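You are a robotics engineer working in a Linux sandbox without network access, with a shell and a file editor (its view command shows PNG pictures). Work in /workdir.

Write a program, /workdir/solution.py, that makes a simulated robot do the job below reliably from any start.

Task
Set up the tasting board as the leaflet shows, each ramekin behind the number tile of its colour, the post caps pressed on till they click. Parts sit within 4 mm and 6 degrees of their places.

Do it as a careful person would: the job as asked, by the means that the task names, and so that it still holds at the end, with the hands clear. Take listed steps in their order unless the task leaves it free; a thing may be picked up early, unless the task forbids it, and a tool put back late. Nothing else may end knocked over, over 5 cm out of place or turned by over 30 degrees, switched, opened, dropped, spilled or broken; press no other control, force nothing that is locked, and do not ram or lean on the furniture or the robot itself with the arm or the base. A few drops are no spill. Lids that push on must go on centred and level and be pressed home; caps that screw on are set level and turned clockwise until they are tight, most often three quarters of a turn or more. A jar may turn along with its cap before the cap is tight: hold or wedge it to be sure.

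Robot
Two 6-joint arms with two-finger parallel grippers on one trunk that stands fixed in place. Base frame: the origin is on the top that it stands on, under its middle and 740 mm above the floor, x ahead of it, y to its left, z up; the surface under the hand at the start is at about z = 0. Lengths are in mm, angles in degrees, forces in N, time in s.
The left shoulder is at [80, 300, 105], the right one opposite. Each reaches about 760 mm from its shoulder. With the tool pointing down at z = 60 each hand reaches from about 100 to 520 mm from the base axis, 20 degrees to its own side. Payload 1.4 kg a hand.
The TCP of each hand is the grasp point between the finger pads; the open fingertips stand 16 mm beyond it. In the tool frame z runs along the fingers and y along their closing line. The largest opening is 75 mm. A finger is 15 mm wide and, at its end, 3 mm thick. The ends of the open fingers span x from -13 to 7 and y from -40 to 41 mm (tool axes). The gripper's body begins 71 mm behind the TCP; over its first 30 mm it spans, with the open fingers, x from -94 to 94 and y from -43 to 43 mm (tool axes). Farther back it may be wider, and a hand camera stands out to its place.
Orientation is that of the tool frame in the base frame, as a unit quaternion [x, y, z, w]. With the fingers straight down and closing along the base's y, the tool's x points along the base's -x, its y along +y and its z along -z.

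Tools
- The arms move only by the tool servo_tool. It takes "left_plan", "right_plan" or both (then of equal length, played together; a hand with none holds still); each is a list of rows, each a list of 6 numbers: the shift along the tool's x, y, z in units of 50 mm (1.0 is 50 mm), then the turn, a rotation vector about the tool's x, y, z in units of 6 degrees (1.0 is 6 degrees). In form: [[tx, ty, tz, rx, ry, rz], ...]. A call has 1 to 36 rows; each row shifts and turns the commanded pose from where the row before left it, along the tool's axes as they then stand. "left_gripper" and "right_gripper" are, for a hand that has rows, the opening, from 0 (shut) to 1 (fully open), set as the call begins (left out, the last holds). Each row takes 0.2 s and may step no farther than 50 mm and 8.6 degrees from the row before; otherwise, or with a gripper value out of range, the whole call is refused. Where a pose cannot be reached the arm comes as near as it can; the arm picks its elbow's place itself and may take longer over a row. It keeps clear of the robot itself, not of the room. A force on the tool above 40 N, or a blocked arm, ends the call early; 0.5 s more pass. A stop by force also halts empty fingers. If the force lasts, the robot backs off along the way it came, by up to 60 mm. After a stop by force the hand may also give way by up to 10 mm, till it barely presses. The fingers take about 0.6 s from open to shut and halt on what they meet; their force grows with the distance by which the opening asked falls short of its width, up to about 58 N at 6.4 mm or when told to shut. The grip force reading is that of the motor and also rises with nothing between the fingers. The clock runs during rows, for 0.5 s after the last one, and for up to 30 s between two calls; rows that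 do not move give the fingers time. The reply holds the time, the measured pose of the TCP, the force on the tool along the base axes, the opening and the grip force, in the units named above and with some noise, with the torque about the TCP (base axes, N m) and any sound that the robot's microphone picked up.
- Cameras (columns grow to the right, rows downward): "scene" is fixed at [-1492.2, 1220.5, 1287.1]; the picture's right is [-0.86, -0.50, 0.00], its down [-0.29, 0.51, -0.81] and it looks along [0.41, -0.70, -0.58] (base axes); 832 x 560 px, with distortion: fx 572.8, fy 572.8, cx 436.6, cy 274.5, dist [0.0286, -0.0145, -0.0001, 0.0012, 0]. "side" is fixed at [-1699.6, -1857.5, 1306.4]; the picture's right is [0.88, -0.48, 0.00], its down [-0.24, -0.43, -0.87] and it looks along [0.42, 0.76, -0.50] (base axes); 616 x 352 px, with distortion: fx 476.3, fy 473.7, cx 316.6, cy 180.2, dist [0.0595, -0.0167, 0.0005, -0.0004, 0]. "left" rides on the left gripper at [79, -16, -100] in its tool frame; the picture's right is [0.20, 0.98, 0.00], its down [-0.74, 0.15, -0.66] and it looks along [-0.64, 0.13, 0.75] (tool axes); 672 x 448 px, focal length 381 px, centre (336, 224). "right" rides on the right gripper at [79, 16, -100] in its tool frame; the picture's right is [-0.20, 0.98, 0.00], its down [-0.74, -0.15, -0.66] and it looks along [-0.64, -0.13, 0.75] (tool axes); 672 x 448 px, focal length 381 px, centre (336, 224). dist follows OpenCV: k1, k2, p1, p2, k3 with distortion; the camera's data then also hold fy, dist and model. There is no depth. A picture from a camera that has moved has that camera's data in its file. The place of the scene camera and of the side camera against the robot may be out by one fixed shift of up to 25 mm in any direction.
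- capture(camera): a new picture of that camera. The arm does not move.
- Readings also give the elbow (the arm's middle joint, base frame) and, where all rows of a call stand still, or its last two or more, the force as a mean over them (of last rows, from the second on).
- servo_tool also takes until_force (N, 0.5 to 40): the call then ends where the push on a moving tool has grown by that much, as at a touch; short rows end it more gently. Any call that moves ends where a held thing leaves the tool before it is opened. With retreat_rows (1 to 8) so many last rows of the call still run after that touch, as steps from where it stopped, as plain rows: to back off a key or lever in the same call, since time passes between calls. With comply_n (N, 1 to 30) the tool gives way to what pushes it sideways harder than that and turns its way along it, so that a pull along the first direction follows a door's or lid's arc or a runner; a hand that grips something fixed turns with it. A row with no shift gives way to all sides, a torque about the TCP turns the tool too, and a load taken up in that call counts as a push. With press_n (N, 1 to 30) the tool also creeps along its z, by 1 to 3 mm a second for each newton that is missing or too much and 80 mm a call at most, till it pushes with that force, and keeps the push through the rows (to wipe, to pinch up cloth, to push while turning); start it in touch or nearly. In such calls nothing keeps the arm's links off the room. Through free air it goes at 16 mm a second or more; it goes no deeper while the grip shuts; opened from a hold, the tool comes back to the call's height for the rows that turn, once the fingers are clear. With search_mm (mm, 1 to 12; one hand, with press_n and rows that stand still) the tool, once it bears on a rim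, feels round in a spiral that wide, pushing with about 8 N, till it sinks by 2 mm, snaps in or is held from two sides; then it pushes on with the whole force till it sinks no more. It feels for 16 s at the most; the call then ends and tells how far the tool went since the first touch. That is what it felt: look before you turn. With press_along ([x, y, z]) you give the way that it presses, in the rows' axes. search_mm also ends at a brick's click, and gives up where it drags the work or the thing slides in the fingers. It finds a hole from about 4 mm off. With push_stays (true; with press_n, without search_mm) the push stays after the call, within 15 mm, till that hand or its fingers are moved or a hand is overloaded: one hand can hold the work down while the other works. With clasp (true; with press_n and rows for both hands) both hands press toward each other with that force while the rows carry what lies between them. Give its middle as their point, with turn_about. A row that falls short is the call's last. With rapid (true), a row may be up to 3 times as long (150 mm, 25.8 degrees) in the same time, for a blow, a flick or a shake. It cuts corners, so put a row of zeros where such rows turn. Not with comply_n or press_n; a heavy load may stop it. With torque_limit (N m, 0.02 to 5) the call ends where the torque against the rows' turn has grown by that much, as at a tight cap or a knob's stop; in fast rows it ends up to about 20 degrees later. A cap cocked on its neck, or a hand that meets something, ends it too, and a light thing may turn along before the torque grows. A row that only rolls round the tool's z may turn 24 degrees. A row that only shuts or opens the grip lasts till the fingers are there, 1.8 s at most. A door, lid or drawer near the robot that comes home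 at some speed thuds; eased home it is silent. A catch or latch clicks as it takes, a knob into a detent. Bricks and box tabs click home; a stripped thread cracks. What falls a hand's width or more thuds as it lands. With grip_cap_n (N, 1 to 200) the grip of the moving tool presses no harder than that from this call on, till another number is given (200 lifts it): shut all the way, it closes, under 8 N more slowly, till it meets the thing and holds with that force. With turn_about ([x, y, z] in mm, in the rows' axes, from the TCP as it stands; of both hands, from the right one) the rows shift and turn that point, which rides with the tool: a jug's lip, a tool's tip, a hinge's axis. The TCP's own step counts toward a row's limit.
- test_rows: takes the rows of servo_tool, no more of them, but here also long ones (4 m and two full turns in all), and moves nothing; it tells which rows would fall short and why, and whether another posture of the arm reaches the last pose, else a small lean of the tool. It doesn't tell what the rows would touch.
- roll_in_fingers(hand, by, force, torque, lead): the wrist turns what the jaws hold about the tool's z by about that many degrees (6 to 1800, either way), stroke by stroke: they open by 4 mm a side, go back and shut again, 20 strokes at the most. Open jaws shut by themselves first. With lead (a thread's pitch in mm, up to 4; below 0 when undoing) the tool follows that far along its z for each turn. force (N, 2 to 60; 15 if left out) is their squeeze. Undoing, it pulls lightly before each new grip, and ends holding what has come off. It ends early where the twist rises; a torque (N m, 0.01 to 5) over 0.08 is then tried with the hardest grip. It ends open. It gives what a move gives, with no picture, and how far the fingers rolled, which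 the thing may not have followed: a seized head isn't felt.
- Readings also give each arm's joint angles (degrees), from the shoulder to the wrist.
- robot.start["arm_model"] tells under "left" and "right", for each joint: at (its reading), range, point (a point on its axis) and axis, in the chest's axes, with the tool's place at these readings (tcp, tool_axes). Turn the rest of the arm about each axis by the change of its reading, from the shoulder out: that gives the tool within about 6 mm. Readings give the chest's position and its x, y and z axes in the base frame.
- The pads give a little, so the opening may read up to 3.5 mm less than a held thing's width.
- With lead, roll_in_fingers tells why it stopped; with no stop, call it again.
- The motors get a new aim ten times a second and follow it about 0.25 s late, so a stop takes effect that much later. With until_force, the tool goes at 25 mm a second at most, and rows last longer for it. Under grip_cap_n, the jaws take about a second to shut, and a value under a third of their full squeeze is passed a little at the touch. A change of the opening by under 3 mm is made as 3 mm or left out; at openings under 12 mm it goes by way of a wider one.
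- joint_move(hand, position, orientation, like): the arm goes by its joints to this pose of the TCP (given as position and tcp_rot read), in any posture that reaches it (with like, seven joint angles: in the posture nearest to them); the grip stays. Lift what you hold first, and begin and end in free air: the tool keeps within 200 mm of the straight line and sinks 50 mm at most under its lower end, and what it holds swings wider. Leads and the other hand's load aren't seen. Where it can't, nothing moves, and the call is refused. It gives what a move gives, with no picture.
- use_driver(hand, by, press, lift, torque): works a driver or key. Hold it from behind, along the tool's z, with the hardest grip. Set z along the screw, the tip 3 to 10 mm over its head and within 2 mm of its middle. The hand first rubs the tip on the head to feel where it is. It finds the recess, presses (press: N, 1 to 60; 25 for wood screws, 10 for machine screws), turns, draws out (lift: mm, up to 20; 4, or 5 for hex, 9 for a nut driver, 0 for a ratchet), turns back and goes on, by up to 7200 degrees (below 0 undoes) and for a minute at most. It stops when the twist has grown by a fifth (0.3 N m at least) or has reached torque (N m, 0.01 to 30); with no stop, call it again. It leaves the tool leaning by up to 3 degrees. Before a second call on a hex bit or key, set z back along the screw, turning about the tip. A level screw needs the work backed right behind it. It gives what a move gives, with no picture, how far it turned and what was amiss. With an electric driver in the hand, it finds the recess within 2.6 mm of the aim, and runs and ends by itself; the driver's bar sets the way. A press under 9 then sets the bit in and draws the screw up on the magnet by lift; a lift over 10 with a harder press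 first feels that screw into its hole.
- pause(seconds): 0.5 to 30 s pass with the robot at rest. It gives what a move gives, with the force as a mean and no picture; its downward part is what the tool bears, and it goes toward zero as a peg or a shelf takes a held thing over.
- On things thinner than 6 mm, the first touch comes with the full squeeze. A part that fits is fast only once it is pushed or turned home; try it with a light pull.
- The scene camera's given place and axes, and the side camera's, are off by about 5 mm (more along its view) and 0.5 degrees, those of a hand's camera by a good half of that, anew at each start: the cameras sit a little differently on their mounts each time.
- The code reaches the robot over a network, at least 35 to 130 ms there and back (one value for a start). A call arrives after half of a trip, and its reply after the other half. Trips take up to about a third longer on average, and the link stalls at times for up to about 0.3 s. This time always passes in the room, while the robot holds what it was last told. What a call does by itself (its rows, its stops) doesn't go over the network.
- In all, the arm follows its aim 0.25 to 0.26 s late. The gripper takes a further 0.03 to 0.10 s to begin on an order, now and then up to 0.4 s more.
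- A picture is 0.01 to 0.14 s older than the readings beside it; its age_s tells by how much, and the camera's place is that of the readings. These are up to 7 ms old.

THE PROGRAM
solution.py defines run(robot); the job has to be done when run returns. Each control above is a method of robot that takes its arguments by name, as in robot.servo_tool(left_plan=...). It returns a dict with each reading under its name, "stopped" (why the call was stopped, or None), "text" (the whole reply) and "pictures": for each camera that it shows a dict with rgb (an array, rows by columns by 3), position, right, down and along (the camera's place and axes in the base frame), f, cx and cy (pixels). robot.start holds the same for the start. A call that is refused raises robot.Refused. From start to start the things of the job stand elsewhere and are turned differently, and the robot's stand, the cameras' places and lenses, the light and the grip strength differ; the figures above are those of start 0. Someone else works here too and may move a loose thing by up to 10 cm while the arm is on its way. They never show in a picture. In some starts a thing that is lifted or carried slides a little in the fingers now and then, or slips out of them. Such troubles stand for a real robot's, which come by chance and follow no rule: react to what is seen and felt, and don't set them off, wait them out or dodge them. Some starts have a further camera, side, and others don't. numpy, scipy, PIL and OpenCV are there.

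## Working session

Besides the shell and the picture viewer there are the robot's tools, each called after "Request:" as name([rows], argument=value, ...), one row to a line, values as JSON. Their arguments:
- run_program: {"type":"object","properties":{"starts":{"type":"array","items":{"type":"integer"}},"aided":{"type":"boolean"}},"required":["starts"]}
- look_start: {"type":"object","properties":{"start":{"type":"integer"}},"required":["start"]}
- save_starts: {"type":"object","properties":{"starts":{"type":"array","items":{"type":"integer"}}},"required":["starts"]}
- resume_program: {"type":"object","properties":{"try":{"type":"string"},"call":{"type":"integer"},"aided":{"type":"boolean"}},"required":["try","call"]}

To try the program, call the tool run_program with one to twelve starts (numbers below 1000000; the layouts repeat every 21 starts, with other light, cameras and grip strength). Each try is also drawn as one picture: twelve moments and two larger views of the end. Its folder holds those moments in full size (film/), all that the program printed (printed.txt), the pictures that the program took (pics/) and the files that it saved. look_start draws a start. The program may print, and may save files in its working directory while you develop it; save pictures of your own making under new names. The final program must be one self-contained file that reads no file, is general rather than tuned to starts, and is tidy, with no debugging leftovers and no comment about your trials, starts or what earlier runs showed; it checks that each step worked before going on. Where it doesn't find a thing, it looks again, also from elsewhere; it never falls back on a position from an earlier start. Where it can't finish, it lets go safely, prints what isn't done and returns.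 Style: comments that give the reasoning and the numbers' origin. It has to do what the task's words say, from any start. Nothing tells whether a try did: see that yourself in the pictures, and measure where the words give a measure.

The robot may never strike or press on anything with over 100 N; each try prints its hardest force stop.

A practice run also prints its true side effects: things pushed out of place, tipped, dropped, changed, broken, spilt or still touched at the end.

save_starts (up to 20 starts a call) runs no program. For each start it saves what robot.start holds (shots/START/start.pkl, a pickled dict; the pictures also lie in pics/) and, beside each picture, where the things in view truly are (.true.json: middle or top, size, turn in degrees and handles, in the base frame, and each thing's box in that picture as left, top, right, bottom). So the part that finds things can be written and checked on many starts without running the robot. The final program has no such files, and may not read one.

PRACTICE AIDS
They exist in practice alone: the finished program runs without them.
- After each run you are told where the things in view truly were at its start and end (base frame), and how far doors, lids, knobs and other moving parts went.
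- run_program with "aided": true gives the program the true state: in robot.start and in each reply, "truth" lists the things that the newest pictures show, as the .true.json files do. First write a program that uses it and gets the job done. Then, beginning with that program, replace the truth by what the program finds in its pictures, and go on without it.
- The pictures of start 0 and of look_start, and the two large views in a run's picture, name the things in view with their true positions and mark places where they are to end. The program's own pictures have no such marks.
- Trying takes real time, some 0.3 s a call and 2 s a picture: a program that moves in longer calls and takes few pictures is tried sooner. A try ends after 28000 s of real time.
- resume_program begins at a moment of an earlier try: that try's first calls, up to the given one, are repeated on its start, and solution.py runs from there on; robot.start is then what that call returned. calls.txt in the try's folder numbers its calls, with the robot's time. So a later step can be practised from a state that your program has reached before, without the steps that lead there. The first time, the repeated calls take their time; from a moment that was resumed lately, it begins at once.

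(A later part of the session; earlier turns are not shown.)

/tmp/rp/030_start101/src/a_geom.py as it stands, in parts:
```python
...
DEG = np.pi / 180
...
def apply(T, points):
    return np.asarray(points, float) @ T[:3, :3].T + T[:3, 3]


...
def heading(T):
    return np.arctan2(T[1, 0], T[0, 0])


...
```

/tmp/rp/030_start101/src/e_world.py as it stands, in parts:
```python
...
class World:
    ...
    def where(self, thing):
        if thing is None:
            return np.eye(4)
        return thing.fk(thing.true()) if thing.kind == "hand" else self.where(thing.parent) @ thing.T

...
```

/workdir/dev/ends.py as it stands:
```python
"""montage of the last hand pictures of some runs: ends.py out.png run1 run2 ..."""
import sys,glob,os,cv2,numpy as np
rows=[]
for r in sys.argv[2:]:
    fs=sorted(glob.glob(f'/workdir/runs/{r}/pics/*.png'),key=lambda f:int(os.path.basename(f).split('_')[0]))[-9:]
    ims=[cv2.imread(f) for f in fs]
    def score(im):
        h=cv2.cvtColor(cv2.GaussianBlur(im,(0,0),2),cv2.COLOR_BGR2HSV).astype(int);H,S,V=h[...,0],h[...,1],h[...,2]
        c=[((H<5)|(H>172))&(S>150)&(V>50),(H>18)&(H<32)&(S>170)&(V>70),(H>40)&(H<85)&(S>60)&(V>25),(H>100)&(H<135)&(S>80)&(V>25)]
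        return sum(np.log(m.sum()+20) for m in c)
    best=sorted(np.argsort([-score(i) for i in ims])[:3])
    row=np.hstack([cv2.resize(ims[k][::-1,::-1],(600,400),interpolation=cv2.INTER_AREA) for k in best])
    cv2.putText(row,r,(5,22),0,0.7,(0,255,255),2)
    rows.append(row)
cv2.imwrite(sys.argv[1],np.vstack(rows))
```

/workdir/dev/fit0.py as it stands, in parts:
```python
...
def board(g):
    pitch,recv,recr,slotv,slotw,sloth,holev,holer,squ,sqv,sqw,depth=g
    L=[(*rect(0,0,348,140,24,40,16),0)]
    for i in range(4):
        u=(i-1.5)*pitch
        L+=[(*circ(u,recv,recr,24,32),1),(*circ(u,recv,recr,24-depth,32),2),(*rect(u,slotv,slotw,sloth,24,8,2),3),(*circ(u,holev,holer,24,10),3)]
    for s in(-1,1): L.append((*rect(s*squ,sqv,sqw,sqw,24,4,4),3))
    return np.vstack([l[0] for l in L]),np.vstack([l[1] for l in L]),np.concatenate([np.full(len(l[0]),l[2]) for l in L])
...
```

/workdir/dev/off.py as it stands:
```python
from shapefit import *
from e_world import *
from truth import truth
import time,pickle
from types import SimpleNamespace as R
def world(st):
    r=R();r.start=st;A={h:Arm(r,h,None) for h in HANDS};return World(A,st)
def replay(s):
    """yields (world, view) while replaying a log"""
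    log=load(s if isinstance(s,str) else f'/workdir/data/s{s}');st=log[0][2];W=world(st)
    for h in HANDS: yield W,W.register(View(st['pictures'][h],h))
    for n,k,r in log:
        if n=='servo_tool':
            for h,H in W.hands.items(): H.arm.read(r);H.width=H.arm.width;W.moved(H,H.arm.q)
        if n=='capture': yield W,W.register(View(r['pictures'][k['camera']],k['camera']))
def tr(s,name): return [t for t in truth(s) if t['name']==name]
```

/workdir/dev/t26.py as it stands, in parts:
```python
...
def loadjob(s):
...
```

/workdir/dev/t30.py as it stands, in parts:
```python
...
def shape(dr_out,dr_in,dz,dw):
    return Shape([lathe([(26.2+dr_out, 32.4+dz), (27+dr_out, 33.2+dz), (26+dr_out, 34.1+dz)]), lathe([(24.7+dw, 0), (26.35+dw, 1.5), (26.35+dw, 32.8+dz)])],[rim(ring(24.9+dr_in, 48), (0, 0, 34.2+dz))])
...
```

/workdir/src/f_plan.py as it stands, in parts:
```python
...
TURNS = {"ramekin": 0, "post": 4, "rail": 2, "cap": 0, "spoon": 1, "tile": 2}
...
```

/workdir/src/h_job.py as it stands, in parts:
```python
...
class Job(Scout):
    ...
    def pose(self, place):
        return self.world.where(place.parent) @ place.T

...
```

Request:
run_program(starts=[1020,1021,1022,1023,1024,1025,1026,1027,1028,204517,530211,871904])

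```text
start 1020: the program ran to its end; ended at 1512 s after 723 calls; force stops 0; side effects: none; picture: runs/033_start1020/film.png
truly, at the start (base frame, mm): tasting board middle [405.0, -18.0, 12.0], turned -96.0 degrees; tasting ramekin middle [453.0, 228.0, 17.0], turned -93.0 degrees; number tile middle [210.0, -34.0, 23.0], turned -89.0 degrees; tasting spoon middle [324.0, -377.0, 70.0], turned -100.0 degrees; tasting ramekin middle [376.0, 214.0, 17.0], turned -78.0 degrees; tasting spoon middle [384.0, -387.0, 70.0], turned -100.0 degrees; tasting ramekin middle [491.0, 316.0, 17.0], turned -129.0 degrees; number tile middle [209.0, 38.0, 23.0], turned -89.0 degrees; tasting spoon middle [443.0, -398.0, 70.0], turned -100.0 degrees; tasting ramekin middle [397.0, 338.0, 17.0], turned -77.0 degrees; number tile middle [211.0, -106.0, 23.0], turned -89.0 degrees; tasting spoon middle [502.0, -409.0, 70.0], turned -100.0 degrees; rail post middle [323.0, -263.0, 49.0], turned -118.0 degrees; rail post middle [386.0, -297.0, 49.0], turned -118.0 degrees; spoon rail middle [276.0, -5.0, 6.0], turned -90.0 degrees; post cap middle [331.0, 352.0, 9.0], turned -120.0 degrees
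truly, at the end (base frame, mm): tasting board middle [405.0, -19.0, 12.0], turned -96.0 degrees; tasting ramekin middle [409.0, 96.0, 33.0], turned -127.0 degrees; number tile middle [360.0, 100.0, 32.0], turned -96.0 degrees; tasting spoon middle [453.0, -61.0, 81.0], turned -96.0 degrees; tasting ramekin middle [402.0, 21.0, 33.0], turned -100.0 degrees; number tile middle [352.0, 24.0, 32.0], turned -96.0 degrees; tasting spoon middle [445.0, -138.0, 81.0], turned -96.0 degrees; tasting ramekin middle [395.0, -55.0, 33.0], turned -175.0 degrees; number tile middle [345.0, -51.0, 32.0], turned -95.0 degrees; tasting spoon middle [468.0, 89.0, 81.0], turned -95.0 degrees; tasting ramekin middle [387.0, -131.0, 33.0], turned -130.0 degrees; number tile middle [338.0, -126.0, 32.0], turned -96.0 degrees; tasting spoon middle [461.0, 14.0, 81.0], turned -96.0 degrees; rail post middle [472.0, 131.0, 53.0], turned -7.0 degrees; rail post middle [441.0, -179.0, 53.0], turned -96.0 degrees; spoon rail middle [456.0, -24.0, 80.0], turned -96.0 degrees
Mishap (1 x): the right arm stopped: stopped in row 9 (right hand): the held thing left the tool; the commanded pose is now the measured one
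The tasting board is set up.

start 1021: the program ran to its end; ended at 1421 s after 687 calls; force stops 0; side effects: none; picture: runs/033_start1021/film.png
truly, at the start (base frame, mm): tasting board middle [435.0, 34.0, 12.0], turned -76.0 degrees; tasting ramekin middle [389.0, 274.0, 17.0], turned -75.0 degrees; number tile middle [217.0, 44.0, 23.0], turned -92.0 degrees; tasting spoon middle [362.0, -317.0, 70.0], turned -78.0 degrees; tasting ramekin middle [308.0, 253.0, 17.0], turned -71.0 degrees; number tile middle [212.0, -100.0, 23.0], turned -92.0 degrees; tasting spoon middle [421.0, -307.0, 70.0], turned -7.0 degrees; tasting ramekin middle [436.0, 395.0, 17.0], turned -45.0 degrees; number tile middle [220.0, 116.0, 23.0], turned -92.0 degrees; tasting spoon middle [479.0, -293.0, 70.0], turned -78.0 degrees; tasting ramekin middle [276.0, 347.0, 17.0], turned -79.0 degrees; number tile middle [214.0, -28.0, 23.0], turned -92.0 degrees; tasting spoon middle [538.0, -281.0, 70.0], turned -78.0 degrees; rail post middle [390.0, -239.0, 49.0], turned -58.0 degrees; rail post middle [451.0, -201.0, 49.0], turned -58.0 degrees; spoon rail middle [319.0, -12.0, 6.0], turned -75.0 degrees
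truly, at the end (base frame, mm): tasting board middle [435.0, 34.0, 12.0], turned -76.0 degrees; tasting ramekin middle [401.0, 144.0, 33.0], turned -98.0 degrees; number tile middle [353.0, 132.0, 32.0], turned -76.0 degrees; tasting spoon middle [513.0, -64.0, 81.0], turned -76.0 degrees; tasting ramekin middle [419.0, 70.0, 33.0], turned -85.0 degrees; number tile middle [372.0, 57.0, 32.0], turned -76.0 degrees; tasting spoon middle [495.0, 11.0, 81.0], turned -75.0 degrees; tasting ramekin middle [439.0, -4.0, 33.0], turned -92.0 degrees; number tile middle [389.0, -15.0, 32.0], turned -76.0 degrees; tasting spoon middle [476.0, 85.0, 81.0], turned -76.0 degrees; tasting ramekin middle [457.0, -78.0, 33.0], turned -142.0 degrees; number tile middle [407.0, -90.0, 32.0], turned -76.0 degrees; tasting spoon middle [459.0, 158.0, 81.0], turned -78.0 degrees; rail post middle [448.0, 198.0, 53.0], turned 14.0 degrees; rail post middle [523.0, -105.0, 53.0], turned -77.0 degrees; spoon rail middle [485.0, 47.0, 80.0], turned -76.0 degrees
Mishap (1 x): the ramekin isn't where it was
Mishap (1 x): the left hand doesn't get to the ramekin
Mishap (2 x): the right hand doesn't get to the cap
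The tasting board is set up.

start 1022: the program ran to its end; ended at 1568 s after 762 calls; force stops 0; side effects: none; picture: runs/033_start1022/film.png
truly, at the start (base frame, mm): tasting board middle [440.0, 37.0, 12.0], turned -75.0 degrees; tasting ramekin middle [439.0, 313.0, 17.0], turned -80.0 degrees; number tile middle [231.0, 121.0, 23.0], turned -81.0 degrees; tasting spoon middle [450.0, -364.0, 70.0], turned -59.0 degrees; tasting ramekin middle [328.0, 251.0, 17.0], turned -83.0 degrees; number tile middle [253.0, -21.0, 23.0], turned -81.0 degrees; tasting spoon middle [502.0, -333.0, 70.0], turned -59.0 degrees; tasting ramekin middle [524.0, 406.0, 17.0], turned -57.0 degrees; number tile middle [221.0, 192.0, 23.0], turned -81.0 degrees; tasting spoon middle [553.0, -302.0, 70.0], turned -59.0 degrees; tasting ramekin middle [340.0, 351.0, 17.0], turned -98.0 degrees; number tile middle [242.0, 50.0, 23.0], turned -81.0 degrees; tasting spoon middle [604.0, -271.0, 70.0], turned -59.0 degrees; rail post middle [368.0, -229.0, 49.0], turned -69.0 degrees; rail post middle [435.0, -203.0, 49.0], turned -69.0 degrees; spoon rail middle [316.0, 10.0, 6.0], turned -80.0 degrees
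truly, at the end (base frame, mm): tasting board middle [440.0, 37.0, 12.0], turned -75.0 degrees; tasting ramekin middle [404.0, 146.0, 33.0], turned -110.0 degrees; number tile middle [356.0, 133.0, 32.0], turned -75.0 degrees; tasting spoon middle [519.0, -60.0, 81.0], turned -75.0 degrees; tasting ramekin middle [424.0, 73.0, 33.0], turned -98.0 degrees; number tile middle [376.0, 60.0, 32.0], turned -76.0 degrees; tasting spoon middle [499.0, 14.0, 81.0], turned -76.0 degrees; tasting ramekin middle [443.0, -1.0, 33.0], turned -120.0 degrees; number tile middle [396.0, -14.0, 32.0], turned -74.0 degrees; tasting spoon middle [461.0, 161.0, 81.0], turned -74.0 degrees; tasting ramekin middle [464.0, -75.0, 33.0], turned -163.0 degrees; number tile middle [415.0, -87.0, 32.0], turned -75.0 degrees; tasting spoon middle [481.0, 88.0, 81.0], turned -75.0 degrees; rail post middle [449.0, 201.0, 53.0], turned 15.0 degrees; rail post middle [530.0, -100.0, 53.0], turned -75.0 degrees; spoon rail middle [490.0, 51.0, 80.0], turned -75.0 degrees
Mishap (1 x): the left arm stopped: stopped in row 9 (left hand): the held thing left the tool; the commanded pose is now the measured one
The tasting board is set up.

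start 1023: the program ran to its end; ended at 1334 s after 660 calls; force stops 0; side effects: none; picture: runs/033_start1023/film.png
truly, at the start (base frame, mm): tasting board middle [446.0, 11.0, 12.0], turned -90.0 degrees; tasting ramekin middle [457.0, 259.0, 17.0], turned -91.0 degrees; number tile middle [269.0, -77.0, 23.0], turned -99.0 degrees; tasting spoon middle [284.0, -387.0, 70.0], turned -67.0 degrees; tasting ramekin middle [365.0, 254.0, 17.0], turned -89.0 degrees; number tile middle [247.0, -219.0, 23.0], turned -99.0 degrees; tasting spoon middle [339.0, -363.0, 70.0], turned -67.0 degrees; tasting ramekin middle [535.0, 287.0, 17.0], turned -71.0 degrees; number tile middle [280.0, -6.0, 23.0], turned -99.0 degrees; tasting spoon middle [394.0, -339.0, 70.0], turned -67.0 degrees; tasting ramekin middle [393.0, 336.0, 17.0], turned -107.0 degrees; number tile middle [258.0, -148.0, 23.0], turned -99.0 degrees; tasting spoon middle [449.0, -315.0, 70.0], turned -67.0 degrees; rail post middle [346.0, -212.0, 49.0], turned -101.0 degrees; rail post middle [417.0, -225.0, 49.0], turned -101.0 degrees; spoon rail middle [341.0, 19.0, 6.0], turned -89.0 degrees
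truly, at the end (base frame, mm): tasting board middle [446.0, 11.0, 12.0], turned -90.0 degrees; tasting ramekin middle [439.0, 126.0, 33.0], turned -121.0 degrees; number tile middle [389.0, 125.0, 32.0], turned -90.0 degrees; tasting spoon middle [498.0, -102.0, 81.0], turned -90.0 degrees; tasting ramekin middle [439.0, 50.0, 33.0], turned -103.0 degrees; number tile middle [390.0, 49.0, 32.0], turned -89.0 degrees; tasting spoon middle [498.0, -27.0, 81.0], turned -90.0 degrees; tasting ramekin middle [440.0, -26.0, 33.0], turned -119.0 degrees; number tile middle [390.0, -28.0, 32.0], turned -90.0 degrees; tasting spoon middle [497.0, 125.0, 81.0], turned -89.0 degrees; tasting ramekin middle [440.0, -102.0, 33.0], turned -150.0 degrees; number tile middle [391.0, -104.0, 32.0], turned -90.0 degrees; tasting spoon middle [498.0, 50.0, 81.0], turned -90.0 degrees; rail post middle [496.0, 167.0, 53.0], turned 0.0 degrees; rail post middle [499.0, -144.0, 53.0], turned -90.0 degrees; spoon rail middle [497.0, 11.0, 80.0], turned -89.0 degrees
The tasting board is set up.

start 1024: the program ran to its end; ended at 1367 s after 672 calls; force stops 0; side effects: none; picture: runs/033_start1024/film.png
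truly, at the start (base frame, mm): tasting board middle [442.0, 33.0, 12.0], turned -78.0 degrees; tasting ramekin middle [437.0, 319.0, 17.0], turned -79.0 degrees; number tile middle [323.0, 31.0, 23.0], turned -85.0 degrees; tasting spoon middle [355.0, -323.0, 70.0], turned -65.0 degrees; tasting ramekin middle [257.0, 168.0, 17.0], turned -78.0 degrees; number tile middle [336.0, -112.0, 23.0], turned -85.0 degrees; tasting spoon middle [409.0, -297.0, 70.0], turned 0.0 degrees; tasting ramekin middle [560.0, 437.0, 17.0], turned -103.0 degrees; number tile middle [316.0, 103.0, 23.0], turned -85.0 degrees; tasting spoon middle [463.0, -272.0, 70.0], turned -65.0 degrees; tasting ramekin middle [365.0, 268.0, 17.0], turned -104.0 degrees; number tile middle [330.0, -40.0, 23.0], turned -85.0 degrees; tasting spoon middle [518.0, -247.0, 70.0], turned -65.0 degrees; rail post middle [435.0, -187.0, 49.0], turned -81.0 degrees; rail post middle [506.0, -176.0, 49.0], turned -81.0 degrees; spoon rail middle [173.0, -40.0, 6.0], turned -66.0 degrees
truly, at the end (base frame, mm): tasting board middle [442.0, 33.0, 12.0], turned -78.0 degrees; tasting ramekin middle [412.0, 143.0, 33.0], turned -112.0 degrees; number tile middle [364.0, 133.0, 32.0], turned -78.0 degrees; tasting spoon middle [517.0, -67.0, 81.0], turned -78.0 degrees; tasting ramekin middle [428.0, 70.0, 33.0], turned -81.0 degrees; number tile middle [379.0, 59.0, 32.0], turned -78.0 degrees; tasting ramekin middle [443.0, -4.0, 33.0], turned -150.0 degrees; number tile middle [395.0, -15.0, 32.0], turned -78.0 degrees; tasting spoon middle [501.0, 6.0, 81.0], turned -77.0 degrees; tasting ramekin middle [460.0, -80.0, 33.0], turned -155.0 degrees; number tile middle [410.0, -90.0, 32.0], turned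 -78.0 degrees; tasting spoon middle [484.0, 82.0, 81.0], turned -79.0 degrees; rail post middle [461.0, 197.0, 53.0], turned 11.0 degrees; rail post middle [525.0, -108.0, 53.0], turned -78.0 degrees; spoon rail middle [493.0, 45.0, 80.0], turned -78.0 degrees; post cap middle [525.0, -108.0, 95.0], turned -140.0 degrees
Mishap (1 x): the ramekin isn't where it was
The tasting board is set up.

start 1025: the program ran to its end; ended at 1454 s after 736 calls; force stops 0; side effects: none; picture: runs/033_start1025/film.png
truly, at the start (base frame, mm): tasting board middle [484.0, 70.0, 12.0], turned -107.0 degrees; tasting ramekin middle [584.0, 300.0, 17.0], turned -111.0 degrees; number tile middle [304.0, 142.0, 23.0], turned -121.0 degrees; tasting spoon middle [279.0, -182.0, 70.0], turned -116.0 degrees; tasting ramekin middle [470.0, 325.0, 17.0], turned -98.0 degrees; number tile middle [229.0, 19.0, 23.0], turned -121.0 degrees; tasting spoon middle [333.0, -209.0, 70.0], turned -116.0 degrees; tasting ramekin middle [602.0, 414.0, 17.0], turned 84.0 degrees; number tile middle [341.0, 204.0, 23.0], turned -121.0 degrees; tasting spoon middle [386.0, -236.0, 70.0], turned -116.0 degrees; tasting ramekin middle [515.0, 396.0, 17.0], turned -113.0 degrees; number tile middle [267.0, 80.0, 23.0], turned -121.0 degrees; tasting spoon middle [439.0, -266.0, 70.0], turned -117.0 degrees; rail post middle [346.0, -128.0, 49.0], turned -109.0 degrees; rail post middle [414.0, -152.0, 49.0], turned -109.0 degrees; spoon rail middle [381.0, 108.0, 6.0], turned -103.0 degrees
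truly, at the end (base frame, mm): tasting board middle [484.0, 70.0, 12.0], turned -107.0 degrees; tasting ramekin middle [511.0, 181.0, 33.0], turned -128.0 degrees; number tile middle [463.0, 195.0, 32.0], turned -108.0 degrees; tasting spoon middle [566.0, 164.0, 81.0], turned -108.0 degrees; tasting ramekin middle [488.0, 109.0, 33.0], turned -118.0 degrees; number tile middle [442.0, 123.0, 32.0], turned -107.0 degrees; tasting spoon middle [545.0, 92.0, 81.0], turned -108.0 degrees; tasting ramekin middle [468.0, 36.0, 33.0], turned 51.0 degrees; number tile middle [419.0, 50.0, 32.0], turned -107.0 degrees; tasting spoon middle [523.0, 18.0, 81.0], turned -106.0 degrees; tasting ramekin middle [445.0, -37.0, 33.0], turned -164.0 degrees; number tile middle [397.0, -23.0, 32.0], turned 74.0 degrees; tasting spoon middle [502.0, -54.0, 81.0], turned -104.0 degrees; rail post middle [578.0, 205.0, 53.0], turned -107.0 degrees; rail post middle [489.0, -94.0, 53.0], turned -107.0 degrees; spoon rail middle [533.0, 55.0, 80.0], turned -106.0 degrees
Mishap (1 x): the left hand doesn't get to the ramekin
The tasting board is set up.

start 1026: the program ran to its end; ended at 1092 s after 558 calls; force stops 0; side effects: none; picture: runs/033_start1026/film.png
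truly, at the start (base frame, mm): tasting board middle [401.0, 32.0, 12.0], turned -78.0 degrees; tasting ramekin middle [486.0, 325.0, 17.0], turned -83.0 degrees; number tile middle [258.0, 74.0, 23.0], turned -83.0 degrees; tasting spoon middle [377.0, -253.0, 70.0], turned -110.0 degrees; tasting ramekin middle [404.0, 264.0, 17.0], turned -77.0 degrees; number tile middle [276.0, -68.0, 23.0], turned -83.0 degrees; tasting spoon middle [433.0, -273.0, 70.0], turned -110.0 degrees; tasting ramekin middle [438.0, 429.0, 17.0], turned -91.0 degrees; number tile middle [248.0, 146.0, 23.0], turned -83.0 degrees; tasting spoon middle [490.0, -293.0, 70.0], turned -110.0 degrees; tasting ramekin middle [313.0, 318.0, 17.0], turned -79.0 degrees; number tile middle [267.0, 3.0, 23.0], turned -83.0 degrees; tasting spoon middle [546.0, -313.0, 70.0], turned -110.0 degrees; rail post middle [419.0, -185.0, 49.0], turned -83.0 degrees; rail post middle [490.0, -176.0, 49.0], turned -83.0 degrees; spoon rail middle [126.0, 31.0, 6.0], turned -98.0 degrees
truly, at the end (base frame, mm): tasting board middle [401.0, 32.0, 12.0], turned -78.0 degrees; tasting ramekin middle [372.0, 143.0, 33.0], turned -116.0 degrees; number tile middle [323.0, 133.0, 32.0], turned -79.0 degrees; tasting spoon middle [460.0, 5.0, 81.0], turned -79.0 degrees; tasting ramekin middle [387.0, 69.0, 33.0], turned -110.0 degrees; number tile middle [337.0, 58.0, 32.0], turned -78.0 degrees; tasting spoon middle [475.0, -68.0, 81.0], turned -79.0 degrees; tasting ramekin middle [404.0, -6.0, 33.0], turned -155.0 degrees; number tile middle [354.0, -16.0, 32.0], turned -79.0 degrees; tasting spoon middle [445.0, 80.0, 81.0], turned -79.0 degrees; tasting ramekin middle [420.0, -81.0, 33.0], turned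 -130.0 degrees; number tile middle [370.0, -91.0, 32.0], turned -78.0 degrees; tasting spoon middle [429.0, 155.0, 81.0], turned -79.0 degrees; rail post middle [421.0, 195.0, 53.0], turned 12.0 degrees; rail post middle [484.0, -110.0, 53.0], turned -78.0 degrees; spoon rail middle [452.0, 43.0, 80.0], turned -78.0 degrees
The tasting board is set up.

start 1027: the program ran to its end; ended at 1722 s after 839 calls; force stops 0; side effects: none; picture: runs/033_start1027/film.png
truly, at the start (base frame, mm): tasting board middle [418.0, 25.0, 12.0], turned -76.0 degrees; tasting ramekin middle [560.0, 273.0, 17.0], turned -111.0 degrees; number tile middle [273.0, 34.0, 23.0], turned -83.0 degrees; tasting spoon middle [448.0, -375.0, 70.0], turned -73.0 degrees; tasting ramekin middle [417.0, 254.0, 17.0], turned -91.0 degrees; number tile middle [290.0, -109.0, 23.0], turned -83.0 degrees; tasting spoon middle [505.0, -358.0, 70.0], turned -73.0 degrees; tasting ramekin middle [514.0, 356.0, 17.0], turned -103.0 degrees; number tile middle [264.0, 106.0, 23.0], turned -83.0 degrees; tasting spoon middle [563.0, -341.0, 70.0], turned -73.0 degrees; tasting ramekin middle [350.0, 355.0, 17.0], turned -100.0 degrees; number tile middle [282.0, -37.0, 23.0], turned -83.0 degrees; tasting spoon middle [620.0, -324.0, 70.0], turned -73.0 degrees; rail post middle [431.0, -198.0, 49.0], turned -98.0 degrees; rail post middle [502.0, -207.0, 49.0], turned -98.0 degrees; spoon rail middle [241.0, -119.0, 6.0], turned 97.0 degrees
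truly, at the end (base frame, mm): tasting board middle [418.0, 25.0, 12.0], turned -76.0 degrees; tasting ramekin middle [385.0, 135.0, 33.0], turned -157.0 degrees; number tile middle [335.0, 122.0, 32.0], turned -76.0 degrees; tasting spoon middle [496.0, -72.0, 81.0], turned -75.0 degrees; tasting ramekin middle [402.0, 60.0, 33.0], turned -112.0 degrees; tasting spoon middle [477.0, 2.0, 81.0], turned -77.0 degrees; tasting ramekin middle [421.0, -13.0, 33.0], turned -148.0 degrees; number tile middle [372.0, -25.0, 32.0], turned -76.0 degrees; tasting spoon middle [459.0, 75.0, 81.0], turned -78.0 degrees; tasting ramekin middle [440.0, -86.0, 33.0], turned -163.0 degrees; number tile middle [391.0, -99.0, 32.0], turned -75.0 degrees; tasting spoon middle [440.0, 148.0, 81.0], turned -76.0 degrees; rail post middle [430.0, 189.0, 53.0], turned -74.0 degrees; rail post middle [506.0, -113.0, 53.0], turned -76.0 degrees; spoon rail middle [468.0, 38.0, 80.0], turned 104.0 degrees; post cap middle [506.0, -113.0, 95.0], turned -145.0 degrees
Mishap (1 x): the left arm stopped: stopped in row 7 (left hand): the held thing left the tool; the commanded pose is now the measured one
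Mishap (1 x): the post doesn't go in
The tasting board is set up.

start 1028: the program ran to its end; ended at 1369 s after 673 calls; force stops 0; side effects: none; picture: runs/033_start1028/film.png
truly, at the start (base frame, mm): tasting board middle [423.0, -33.0, 12.0], turned -86.0 degrees; tasting ramekin middle [489.0, 257.0, 17.0], turned -87.0 degrees; number tile middle [232.0, 76.0, 23.0], turned -89.0 degrees; tasting spoon middle [346.0, -330.0, 70.0], turned -87.0 degrees; tasting ramekin middle [373.0, 198.0, 17.0], turned -72.0 degrees; number tile middle [234.0, -68.0, 23.0], turned -89.0 degrees; tasting spoon middle [406.0, -327.0, 70.0], turned -87.0 degrees; tasting ramekin middle [503.0, 363.0, 17.0], turned -98.0 degrees; number tile middle [231.0, 148.0, 23.0], turned -89.0 degrees; tasting spoon middle [465.0, -324.0, 70.0], turned -87.0 degrees; tasting ramekin middle [330.0, 306.0, 17.0], turned -83.0 degrees; number tile middle [233.0, 4.0, 23.0], turned -89.0 degrees; tasting spoon middle [525.0, -322.0, 70.0], turned -87.0 degrees; rail post middle [396.0, -248.0, 49.0], turned -92.0 degrees; rail post middle [468.0, -251.0, 49.0], turned -92.0 degrees; spoon rail middle [306.0, 17.0, 6.0], turned -86.0 degrees
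truly, at the end (base frame, mm): tasting board middle [423.0, -33.0, 12.0], turned -86.0 degrees; tasting ramekin middle [409.0, 81.0, 33.0], turned -114.0 degrees; number tile middle [359.0, 77.0, 32.0], turned -86.0 degrees; tasting spoon middle [478.0, -66.0, 81.0], turned -85.0 degrees; tasting ramekin middle [414.0, 5.0, 33.0], turned -98.0 degrees; number tile middle [364.0, 2.0, 32.0], turned -86.0 degrees; tasting spoon middle [482.0, -142.0, 81.0], turned -88.0 degrees; tasting ramekin middle [419.0, -71.0, 33.0], turned -153.0 degrees; number tile middle [369.0, -74.0, 32.0], turned -86.0 degrees; tasting spoon middle [472.0, 9.0, 81.0], turned -87.0 degrees; tasting ramekin middle [425.0, -147.0, 33.0], turned -144.0 degrees; number tile middle [374.0, -151.0, 32.0], turned -86.0 degrees; tasting spoon middle [466.0, 85.0, 81.0], turned -88.0 degrees; rail post middle [485.0, -185.0, 53.0], turned -86.0 degrees; rail post middle [464.0, 127.0, 53.0], turned -86.0 degrees; spoon rail middle [474.0, -29.0, 80.0], turned -86.0 degrees
The tasting board is set up.

start 204517: the program ran to its end; ended at 1326 s after 647 calls; force stops 0; side effects: none; picture: runs/033_start204517/film.png
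truly, at the start (base frame, mm): tasting board middle [418.0, 25.0, 12.0], turned -76.0 degrees; tasting ramekin middle [560.0, 273.0, 17.0], turned -111.0 degrees; number tile middle [273.0, 34.0, 23.0], turned -83.0 degrees; tasting spoon middle [448.0, -375.0, 70.0], turned -73.0 degrees; tasting ramekin middle [417.0, 254.0, 17.0], turned -91.0 degrees; number tile middle [290.0, -109.0, 23.0], turned -83.0 degrees; tasting spoon middle [505.0, -358.0, 70.0], turned -73.0 degrees; tasting ramekin middle [514.0, 356.0, 17.0], turned -103.0 degrees; number tile middle [264.0, 106.0, 23.0], turned -83.0 degrees; tasting spoon middle [563.0, -341.0, 70.0], turned -73.0 degrees; tasting ramekin middle [350.0, 355.0, 17.0], turned -100.0 degrees; number tile middle [282.0, -37.0, 23.0], turned -83.0 degrees; tasting spoon middle [620.0, -324.0, 70.0], turned -73.0 degrees; rail post middle [431.0, -198.0, 49.0], turned -98.0 degrees; rail post middle [502.0, -207.0, 49.0], turned -98.0 degrees; spoon rail middle [241.0, -119.0, 6.0], turned 97.0 degrees
truly, at the end (base frame, mm): tasting board middle [418.0, 25.0, 12.0], turned -76.0 degrees; tasting ramekin middle [383.0, 134.0, 33.0], turned -97.0 degrees; number tile middle [335.0, 122.0, 32.0], turned -75.0 degrees; tasting spoon middle [497.0, -72.0, 81.0], turned -75.0 degrees; tasting ramekin middle [403.0, 61.0, 33.0], turned -130.0 degrees; number tile middle [355.0, 48.0, 32.0], turned -76.0 degrees; tasting spoon middle [477.0, 1.0, 81.0], turned -75.0 degrees; tasting ramekin middle [421.0, -13.0, 33.0], turned -149.0 degrees; number tile middle [373.0, -26.0, 32.0], turned -75.0 degrees; tasting spoon middle [460.0, 75.0, 81.0], turned -77.0 degrees; tasting ramekin middle [441.0, -87.0, 33.0], turned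 -163.0 degrees; number tile middle [391.0, -99.0, 32.0], turned -75.0 degrees; tasting spoon middle [440.0, 149.0, 81.0], turned -77.0 degrees; rail post middle [430.0, 189.0, 53.0], turned -75.0 degrees; rail post middle [507.0, -114.0, 53.0], turned -76.0 degrees; spoon rail middle [469.0, 38.0, 80.0], turned 104.0 degrees
Mishap (1 x): the ramekin isn't where it was
The tasting board is set up.

start 530211: the program ran to its end; ended at 1445 s after 721 calls; force stops 0; side effects: none; picture: runs/033_start530211/film.png
truly, at the start (base frame, mm): tasting board middle [471.0, 95.0, 12.0], turned -100.0 degrees; tasting ramekin middle [560.0, 329.0, 17.0], turned -100.0 degrees; number tile middle [330.0, 118.0, 23.0], turned -106.0 degrees; tasting spoon middle [293.0, -181.0, 70.0], turned -98.0 degrees; tasting ramekin middle [327.0, 297.0, 17.0], turned -133.0 degrees; number tile middle [290.0, -20.0, 23.0], turned -106.0 degrees; tasting spoon middle [352.0, -190.0, 70.0], turned -98.0 degrees; tasting ramekin middle [684.0, 395.0, 17.0], turned -110.0 degrees; number tile middle [350.0, 187.0, 23.0], turned -106.0 degrees; tasting spoon middle [412.0, -198.0, 70.0], turned -98.0 degrees; tasting ramekin middle [463.0, 431.0, 17.0], turned -66.0 degrees; number tile middle [310.0, 49.0, 23.0], turned -106.0 degrees; tasting spoon middle [471.0, -206.0, 70.0], turned -98.0 degrees; rail post middle [372.0, -100.0, 49.0], turned -104.0 degrees; rail post middle [442.0, -117.0, 49.0], turned -104.0 degrees; spoon rail middle [221.0, 81.0, 6.0], turned 72.0 degrees
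truly, at the end (base frame, mm): tasting board middle [471.0, 95.0, 12.0], turned -100.0 degrees; tasting ramekin middle [484.0, 209.0, 33.0], turned -110.0 degrees; number tile middle [436.0, 218.0, 32.0], turned -100.0 degrees; tasting spoon middle [542.0, 198.0, 81.0], turned -99.0 degrees; tasting ramekin middle [471.0, 134.0, 33.0], turned -159.0 degrees; number tile middle [422.0, 142.0, 32.0], turned -100.0 degrees; tasting spoon middle [529.0, 123.0, 81.0], turned -100.0 degrees; tasting ramekin middle [459.0, 58.0, 33.0], turned 164.0 degrees; number tile middle [410.0, 67.0, 32.0], turned -100.0 degrees; tasting spoon middle [517.0, 48.0, 81.0], turned -101.0 degrees; tasting ramekin middle [446.0, -16.0, 33.0], turned -121.0 degrees; number tile middle [397.0, -7.0, 32.0], turned -101.0 degrees; tasting spoon middle [503.0, -26.0, 81.0], turned -100.0 degrees; rail post middle [549.0, 240.0, 53.0], turned -100.0 degrees; rail post middle [496.0, -68.0, 53.0], turned -100.0 degrees; spoon rail middle [522.0, 86.0, 80.0], turned 80.0 degrees
Mishap (1 x): the left hand doesn't get to the spoon
The tasting board is set up.

start 871904: the program ran to its end; ended at 1214 s after 610 calls; force stops 0; side effects: none; picture: runs/033_start871904/film.png
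truly, at the start (base frame, mm): tasting board middle [412.0, 14.0, 12.0], turned -93.0 degrees; tasting ramekin middle [465.0, 253.0, 17.0], turned -74.0 degrees; number tile middle [226.0, -34.0, 23.0], turned -107.0 degrees; tasting spoon middle [324.0, -327.0, 70.0], turned -102.0 degrees; tasting ramekin middle [349.0, 247.0, 17.0], turned -63.0 degrees; number tile middle [183.0, -172.0, 23.0], turned -107.0 degrees; tasting spoon middle [383.0, -340.0, 70.0], turned -102.0 degrees; tasting ramekin middle [478.0, 360.0, 17.0], turned -86.0 degrees; number tile middle [247.0, 35.0, 23.0], turned -107.0 degrees; tasting spoon middle [442.0, -352.0, 70.0], turned -102.0 degrees; tasting ramekin middle [384.0, 361.0, 17.0], turned -98.0 degrees; number tile middle [204.0, -103.0, 23.0], turned -107.0 degrees; tasting spoon middle [500.0, -365.0, 70.0], turned -102.0 degrees; rail post middle [314.0, -212.0, 49.0], turned -128.0 degrees; rail post middle [371.0, -256.0, 49.0], turned -128.0 degrees; spoon rail middle [298.0, 21.0, 6.0], turned -93.0 degrees
truly, at the end (base frame, mm): tasting board middle [412.0, 14.0, 12.0], turned -93.0 degrees; tasting ramekin middle [412.0, 128.0, 33.0], turned -93.0 degrees; number tile middle [362.0, 131.0, 32.0], turned -94.0 degrees; tasting spoon middle [471.0, 125.0, 81.0], turned -92.0 degrees; tasting ramekin middle [408.0, 52.0, 33.0], turned -82.0 degrees; number tile middle [358.0, 55.0, 32.0], turned -93.0 degrees; tasting spoon middle [463.0, -27.0, 81.0], turned -93.0 degrees; tasting ramekin middle [404.0, -24.0, 33.0], turned -150.0 degrees; number tile middle [353.0, -22.0, 32.0], turned -93.0 degrees; tasting spoon middle [466.0, 49.0, 81.0], turned -93.0 degrees; tasting ramekin middle [400.0, -99.0,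 33.0], turned -165.0 degrees; number tile middle [350.0, -96.0, 32.0], turned -93.0 degrees; tasting spoon middle [458.0, -103.0, 81.0], turned -94.0 degrees; rail post middle [455.0, -145.0, 53.0], turned 177.0 degrees; rail post middle [473.0, 166.0, 53.0], turned -93.0 degrees; spoon rail middle [464.0, 11.0, 80.0], turned -93.0 degrees
The tasting board is set up.
```

```bash
cd /workdir && cp solution.py data/solution_033.py && rm -rf src_bak8 && cp -r src src_bak8 && for g in "1020 1021 1022 1023" "1024 1025 1026 1027" "1028 204517 530211 871904"; do set -- $g; python3 dev/ends.py /tmp/e$1.png 033_start$1 033_start$2 033_start$3 033_start$4; done; python3 - <<'E'
import cv2
for k in (1020,1024,1028):
    im=cv2.imread(f'/tmp/e{k}.png'); cv2.imwrite(f'/tmp/e{k}.png',cv2.resize(im,None,fx=.8,fy=.8,interpolation=cv2.INTER_AREA))
E
cat dev/fake.py
```

```text
"""kinematic dry run of the whole job: no pictures, perfect arm"""
from t26 import *
import harness
from harness import name
class M: good=True;share=1;sought=100;found=100
class Fake(Job):
    def play(s,hand,action,*a,**k):
        s.calls+=1
        if action=='follow':
            hand.arm.q=np.array(a[0][-1]);s.world.moved(hand,hand.arm.q)
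        if action=='grip': hand.width=a[0] if a[0] else s.w
        s.clicked=action=='push' and getattr(s.world.load(hand),'kind',0)=='cap' or s.clicked
    def slide(s,hand,tool,**k):
        if k.get('free')==False and not s.world.load(hand): tool=raised(tool,2.5)
        super().slide(hand,tool,**k)
    def seek(s,part,views):
        T=part.T;c=apply(T,part.shape.centre);part.lost=False
        part.T=flat(*c[:2]) @flat(0,0,0,heading(T)) if (abs(T[2,2])>.5 if part.kind=='rail' else T[2,2]>(.98 if part.kind=='tile' else .8)) else flat(*c[:2],LYING[part.kind][0],np.arctan2(T[1,2],T[0,2]))@laid(part,T)
    def look(s,hand): s.looks+=1;return {t:M for t in s.world.things if t.shape}
    def take(s,hand,part,grip):
        s.w=grip.width;s.out+=' %s%s%d'%(hand.name[0].upper(),part.kind[:2],np.arccos(min(1,-grip.tool[2,2]))/DEG);return super().take(hand,part,grip)
    def watch(s,*a):
        s.val=0;r=super().watch(*a);s.out+='(%s)'%('--' if r is None else '%.1f'%s.val);return r
    def peer(s,target,worth,*a,**k):
        def w(c,v):
            x=worth(c,v);s.val=max(getattr(s,'val',0),x);return x
        return super().peer(target,w,*a,**k)
    def check_colours(s,kind): pass
    def gauge(s,spoon):
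        s.world.choose=lambda *a:(100,100);super().gauge(spoon)
    @contextmanager
    def guarded(s):
        n=len(s.troubles)
        with Job.guarded(s): yield
        if len(s.troubles)>n: s.out+=' !!'+s.troubles[-1]
if __name__=='__main__':
  for n in map(int,sys.argv[1:]):
    t0=time.time();J=loadjob(n);J.__class__=Fake;J.out=str(n);J.calls=J.looks=0
    try:
        for kind in J.steps:
            if not J.step(kind): J.out+=' FAILED'
        J.out+=' rev%s'%J.review();J.finish()
    except Exception as e: J.out+=' EXC '+repr(e);import traceback;traceback.print_exc() if not isinstance(e,RuntimeError) else 0
    print(J.out,'calls',J.calls,J.looks,'%.0fs'%(time.time()-t0),flush=True)
```

View /tmp/e1024.png

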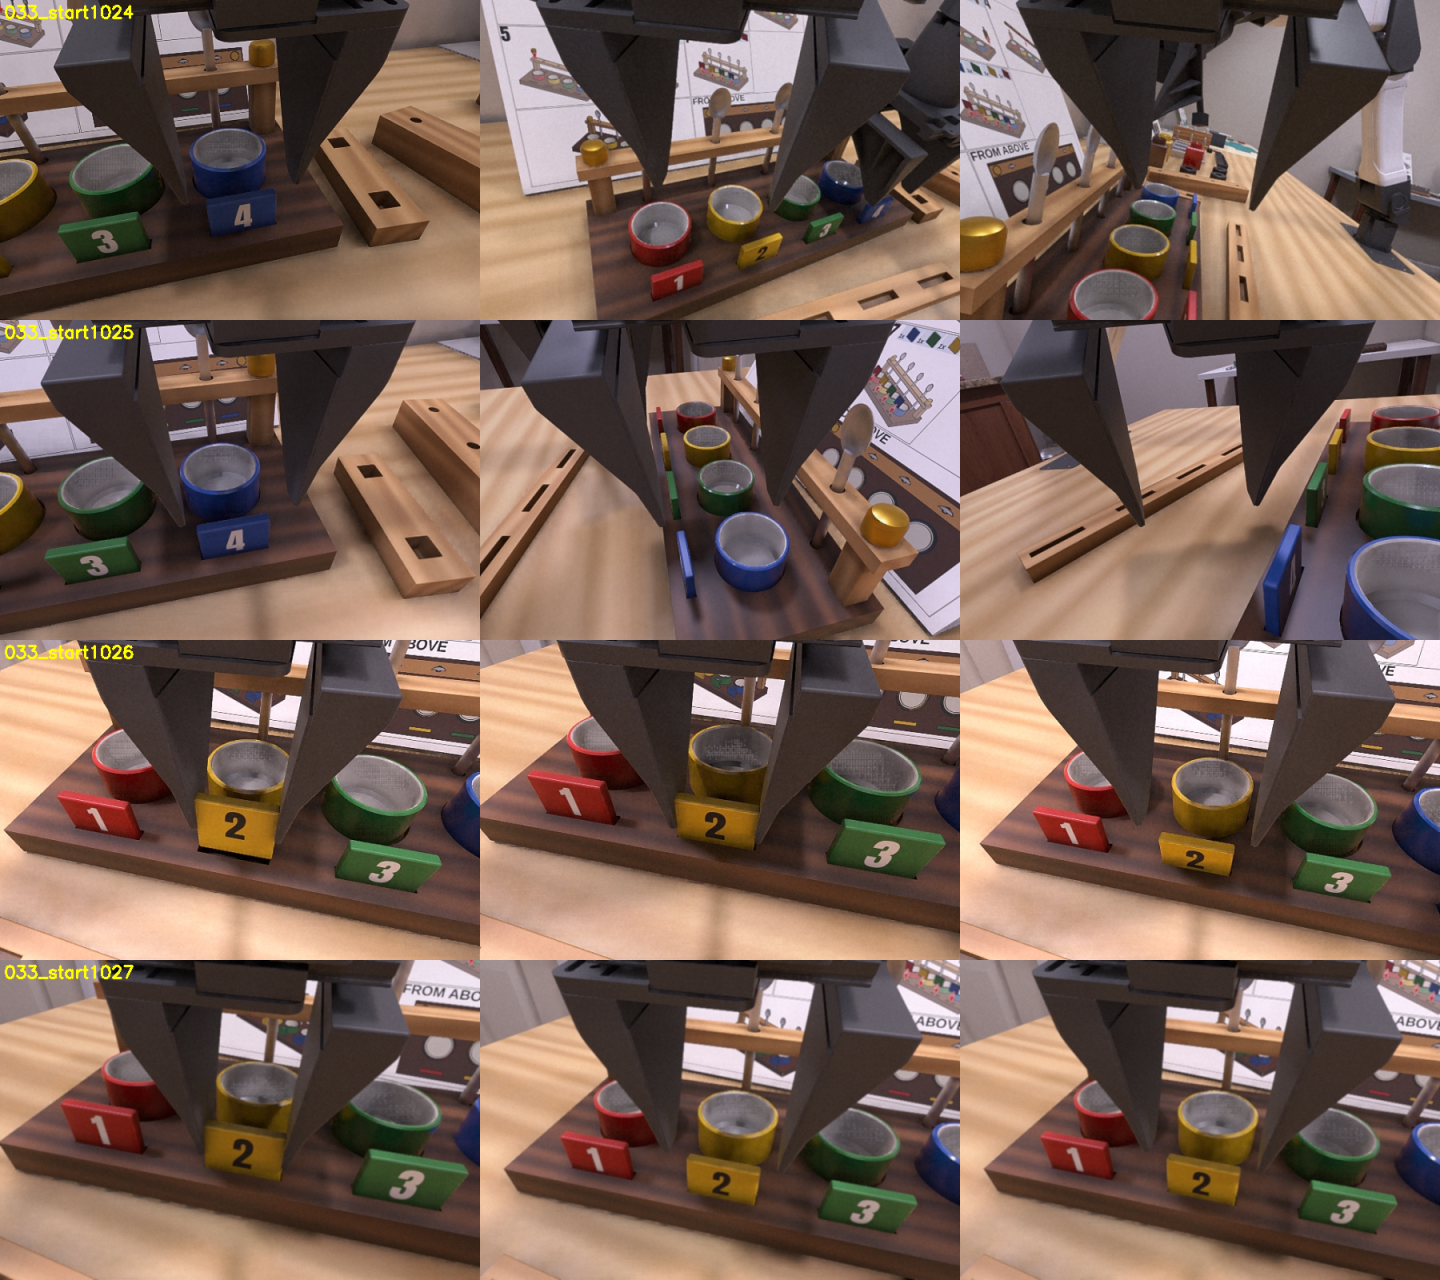

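```bash
cd /workdir && cat dev/t26.py | head -40; ls data | head -60; cd dev && OMP_NUM_THREADS=1 timeout 500 python3 fake.py 3 17
```

```text
from off import *
from h_job import *
def loadjob(s):
    J=Job.__new__(Job);J.world,J.views,J.board=pickle.load(open(f'/workdir/data/w{s}.pkl','rb'));J.hands=list(J.world.hands.values());J.steps=J.places()
    J.tried=Counter();J.troubles=[];J.clicked=False;J.origin=J.target=J.inside=None
    for t in J.world.things: t.seat=None;t.misses=0;t.gauged=t.fallen=False;t.shape=SHAPES.get(t.kind)
    for t in J.world.all('spoon'):
        if J.world.where(t)[0,1]<0: t.T=t.T@flat(0,0,0,np.pi)
    J.world.turf=[apply(T,s.corners) for t,s,T in J.world.placed() if not t.parent]
    for kind in('ramekin','tile'): J.tell_colours(J.world.all(kind),J.views)
    return J
if __name__=='__main__':
  for s in map(int,sys.argv[1:]):
    t0=time.time();J=loadjob(s);W=J.world;out=str(s)
    for kind in J.steps:
        out+=' |'+kind[:3]
        for _ in range(10):
            try: c=J.plan(kind)
            except Trouble as e: out+=' FAIL';break
            if not c: break
            hand,part,grip,place=c
            out+=' %s%d%s'%(hand.name[0],round(np.sign(-grip.tool[2,0])*np.arccos(min(1,-grip.tool[2,2]))/DEG),'*'*(place not in J.steps[kind]))
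            if kind=='spoon' and place in J.steps[kind]: out+='%s>%d'%('f' if grip.width<10 else '',J.steps[kind].index(place))
            if kind=='rail': out+='x%d'%grip.tool[0,3]
            part.parent,part.T=place.parent,place.T
    print(out,'%.0fs'%(time.time()-t0),flush=True)
held_l03.pkl
held_l15.pkl
held_new.pkl
held_old.pkl
held_x.pkl
lead.pkl
meas.pkl
rec023.pkl
s0
s1
s10
s11
s12
s13
s14
s15
s16
s17
s18
s19
s2
s20
s3
s4
s5
s6
s7
s8
s9
seek_res0.pkl
seek_res3.pkl
seek_res4.pkl
seeks.pkl
solution_025.py
solution_032.py
solution_033.py
spoons0.pkl
spoons1.pkl
w0.pkl
w1.pkl
w10.pkl
w11.pkl
w12.pkl
w13.pkl
w14.pkl
w15.pkl
w16.pkl
w17.pkl
w18.pkl
w19.pkl
w2.pkl
w20.pkl
w3.pkl
w4.pkl
w5.pkl
w6.pkl
w7.pkl
w8.pkl
w9.pkl
The tasting board is set up.
3 Lra11 Lra23 Lra23 Lra47 Lpo29(0.2) Rpo23(0.2) Rra42(0.3) Lca29(0.2) Lca45(0.2) Rsp54(0.2)(0.2) Lsp59(0.2)(0.2) Rsp19(0.2) Lsp49(0.2)(0.2) Rsp14(0.3) Lsp59(0.1)(0.2) Lti9(0.2) Lti9(0.4) Lti9(0.3) Lti14(0.4) revTrue calls 356 169 40s
The tasting board is set up.
17 Lra18 Lra30 Lra29 Lra35 Rpo18(0.3) Lpo36(0.1) Rra42(0.4) Lca39(0.2) Lca44(0.2) Lsp50(0.2)(0.2) Lsp59(0.2)(0.2) Rsp39(0.2)(0.2) Lsp59(0.2)(0.2) Lti10(0.2) Lti10(0.2) Lti15(0.4) Lti20(0.4) revTrue calls 323 153 17s
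```

```bash
cd /workdir/dev && cat > t60.py <<'E'
from t26 import *
def foot(t,W):
    return cv2.convexHull(apply(W.where(t),t.shape.corners)[:,:2].astype(np.float32))[:,0]
def pgap(A,B):
    d=min(min(-cv2.pointPolygonTest(A,(float(x),float(y)),True) for x,y in B),min(-cv2.pointPolygonTest(B,(float(x),float(y)),True) for x,y in A))
    return d if cv2.intersectConvexConvex(A,B)[0]==0 else -1
if __name__=='__main__':
  from collections import defaultdict
  R=defaultdict(list);G=defaultdict(list);Y=defaultdict(list);TR=defaultdict(list)
  for s in range(21):
    J=loadjob(s);W=J.world
    roots=[t for t in W.things if t.shape and not t.parent]
    bases=[h.chain.base[:2] for h in J.hands]
    for t in W.things:
        if t.kind in TURNS:
            p=W.where(t)[:2,3];R[t.kind].append(min(np.linalg.norm(p-b) for b in bases));TR[t.kind].append(np.linalg.norm(p))
    for k,ps in J.steps.items():
        for p in ps: R['goal '+k].append(min(np.linalg.norm(J.pose(p)[:2,3]-b) for b in bases))
    for t in roots:
        G[t.kind].append(min(pgap(foot(t,W),foot(u,W)) for u in roots if u is not t and {t.kind,u.kind}!={'board','leaflet'}))
        Y[t.kind].append((heading(t.T)-heading(J.board.T)+np.pi/2)%np.pi/DEG-90)
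  print(bases)
  for name,D in (('reach',R),('trunk',TR),('gap',G),('yaw',Y)):
    for k,v in D.items(): v=np.sort(v);print(name,k,v[:5].round(),v[-5:].round())
E
OMP_NUM_THREADS=1 python3 t60.py
```

```text
[array([ 60. , 300.1]), array([  60. , -299.9])]
reach rail [215. 257. 258. 263. 266.] [391. 391. 398. 399. 401.]
reach tile [162. 176. 180. 185. 193.] [366. 368. 369. 374. 376.]
reach post [205. 243. 268. 271. 272.] [447. 448. 455. 464. 467.]
reach spoon [187. 205. 210. 243. 243.] [535. 544. 547. 549. 564.]
reach ramekin [223. 226. 235. 243. 253.] [531. 559. 566. 575. 633.]
reach cap [105. 144. 148. 152. 163.] [321. 337. 370. 415. 499.]
reach goal ramekin [312. 338. 343. 351. 355.] [485. 486. 486. 488. 488.]
reach goal post [343. 373. 374. 376. 388.] [505. 512. 516. 519. 532.]
reach goal rail [428. 450. 453. 461. 471.] [511. 512. 514. 524. 536.]
reach goal cap [343. 373. 374. 376. 388.] [505. 512. 516. 519. 532.]
reach goal spoon [361. 390. 392. 398. 404.] [529. 531. 532. 536. 544.]
reach goal tile [272. 296. 304. 310. 314.] [442. 443. 443. 448. 451.]
trunk rail [116. 129. 176. 216. 221.] [327. 341. 343. 386. 399.]
trunk tile [201. 202. 211. 213. 213.] [353. 353. 393. 401. 401.]
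trunk post [327. 342. 350. 370. 379.] [535. 541. 542. 543. 545.]
trunk spoon [293. 334. 342. 351. 394.] [668. 693. 702. 724. 751.]
trunk ramekin [308. 369. 388. 403. 414.] [683. 713. 735. 775. 796.]
trunk cap [193. 237. 244. 264. 269.] [541. 548. 571. 581. 708.]
gap board [17. 17. 18. 19. 19.] [29. 29. 31. 34. 36.]
gap leaflet [27. 32. 34. 34. 37.] [50. 52. 54. 58. 58.]
gap rail [16. 17. 18. 19. 19.] [43. 64. 68. 73. 84.]
gap tile stand [16. 18. 19. 20. 21.] [40. 41. 43. 47. 51.]
gap post stand [17. 18. 19. 19. 20.] [46. 47. 47. 47. 53.]
gap spoon stand [20. 28. 29. 29. 32.] [ 49.  53.  80. 105. 111.]
gap ramekin [20. 21. 24. 24. 26.] [ 73.  76.  78.  88. 114.]
gap cap [21. 22. 24. 24. 25.] [ 73.  75.  82.  90. 111.]
yaw board [0. 0. 0. 0. 0.] [0. 0. 0. 0. 0.]
yaw leaflet [-6. -3. -3. -2. -2.] [2. 2. 3. 3. 3.]
yaw rail [-19. -14.  -9.  -8.  -8.] [ 3.  6.  6.  7. 13.]
yaw tile stand [-22. -16. -16. -15. -14.] [-3. -1.  2.  7. 15.]
yaw post stand [-84. -84. -83. -76. -75.] [86. 87. 87. 87. 88.]
yaw spoon stand [-88. -88. -84. -83. -77.] [80. 81. 86. 88. 89.]
yaw ramekin [-89. -89. -89. -89. -88.] [89. 90. 90. 90. 90.]
yaw cap [-89. -89. -88. -88. -87.] [86. 89. 89. 90. 90.]
```

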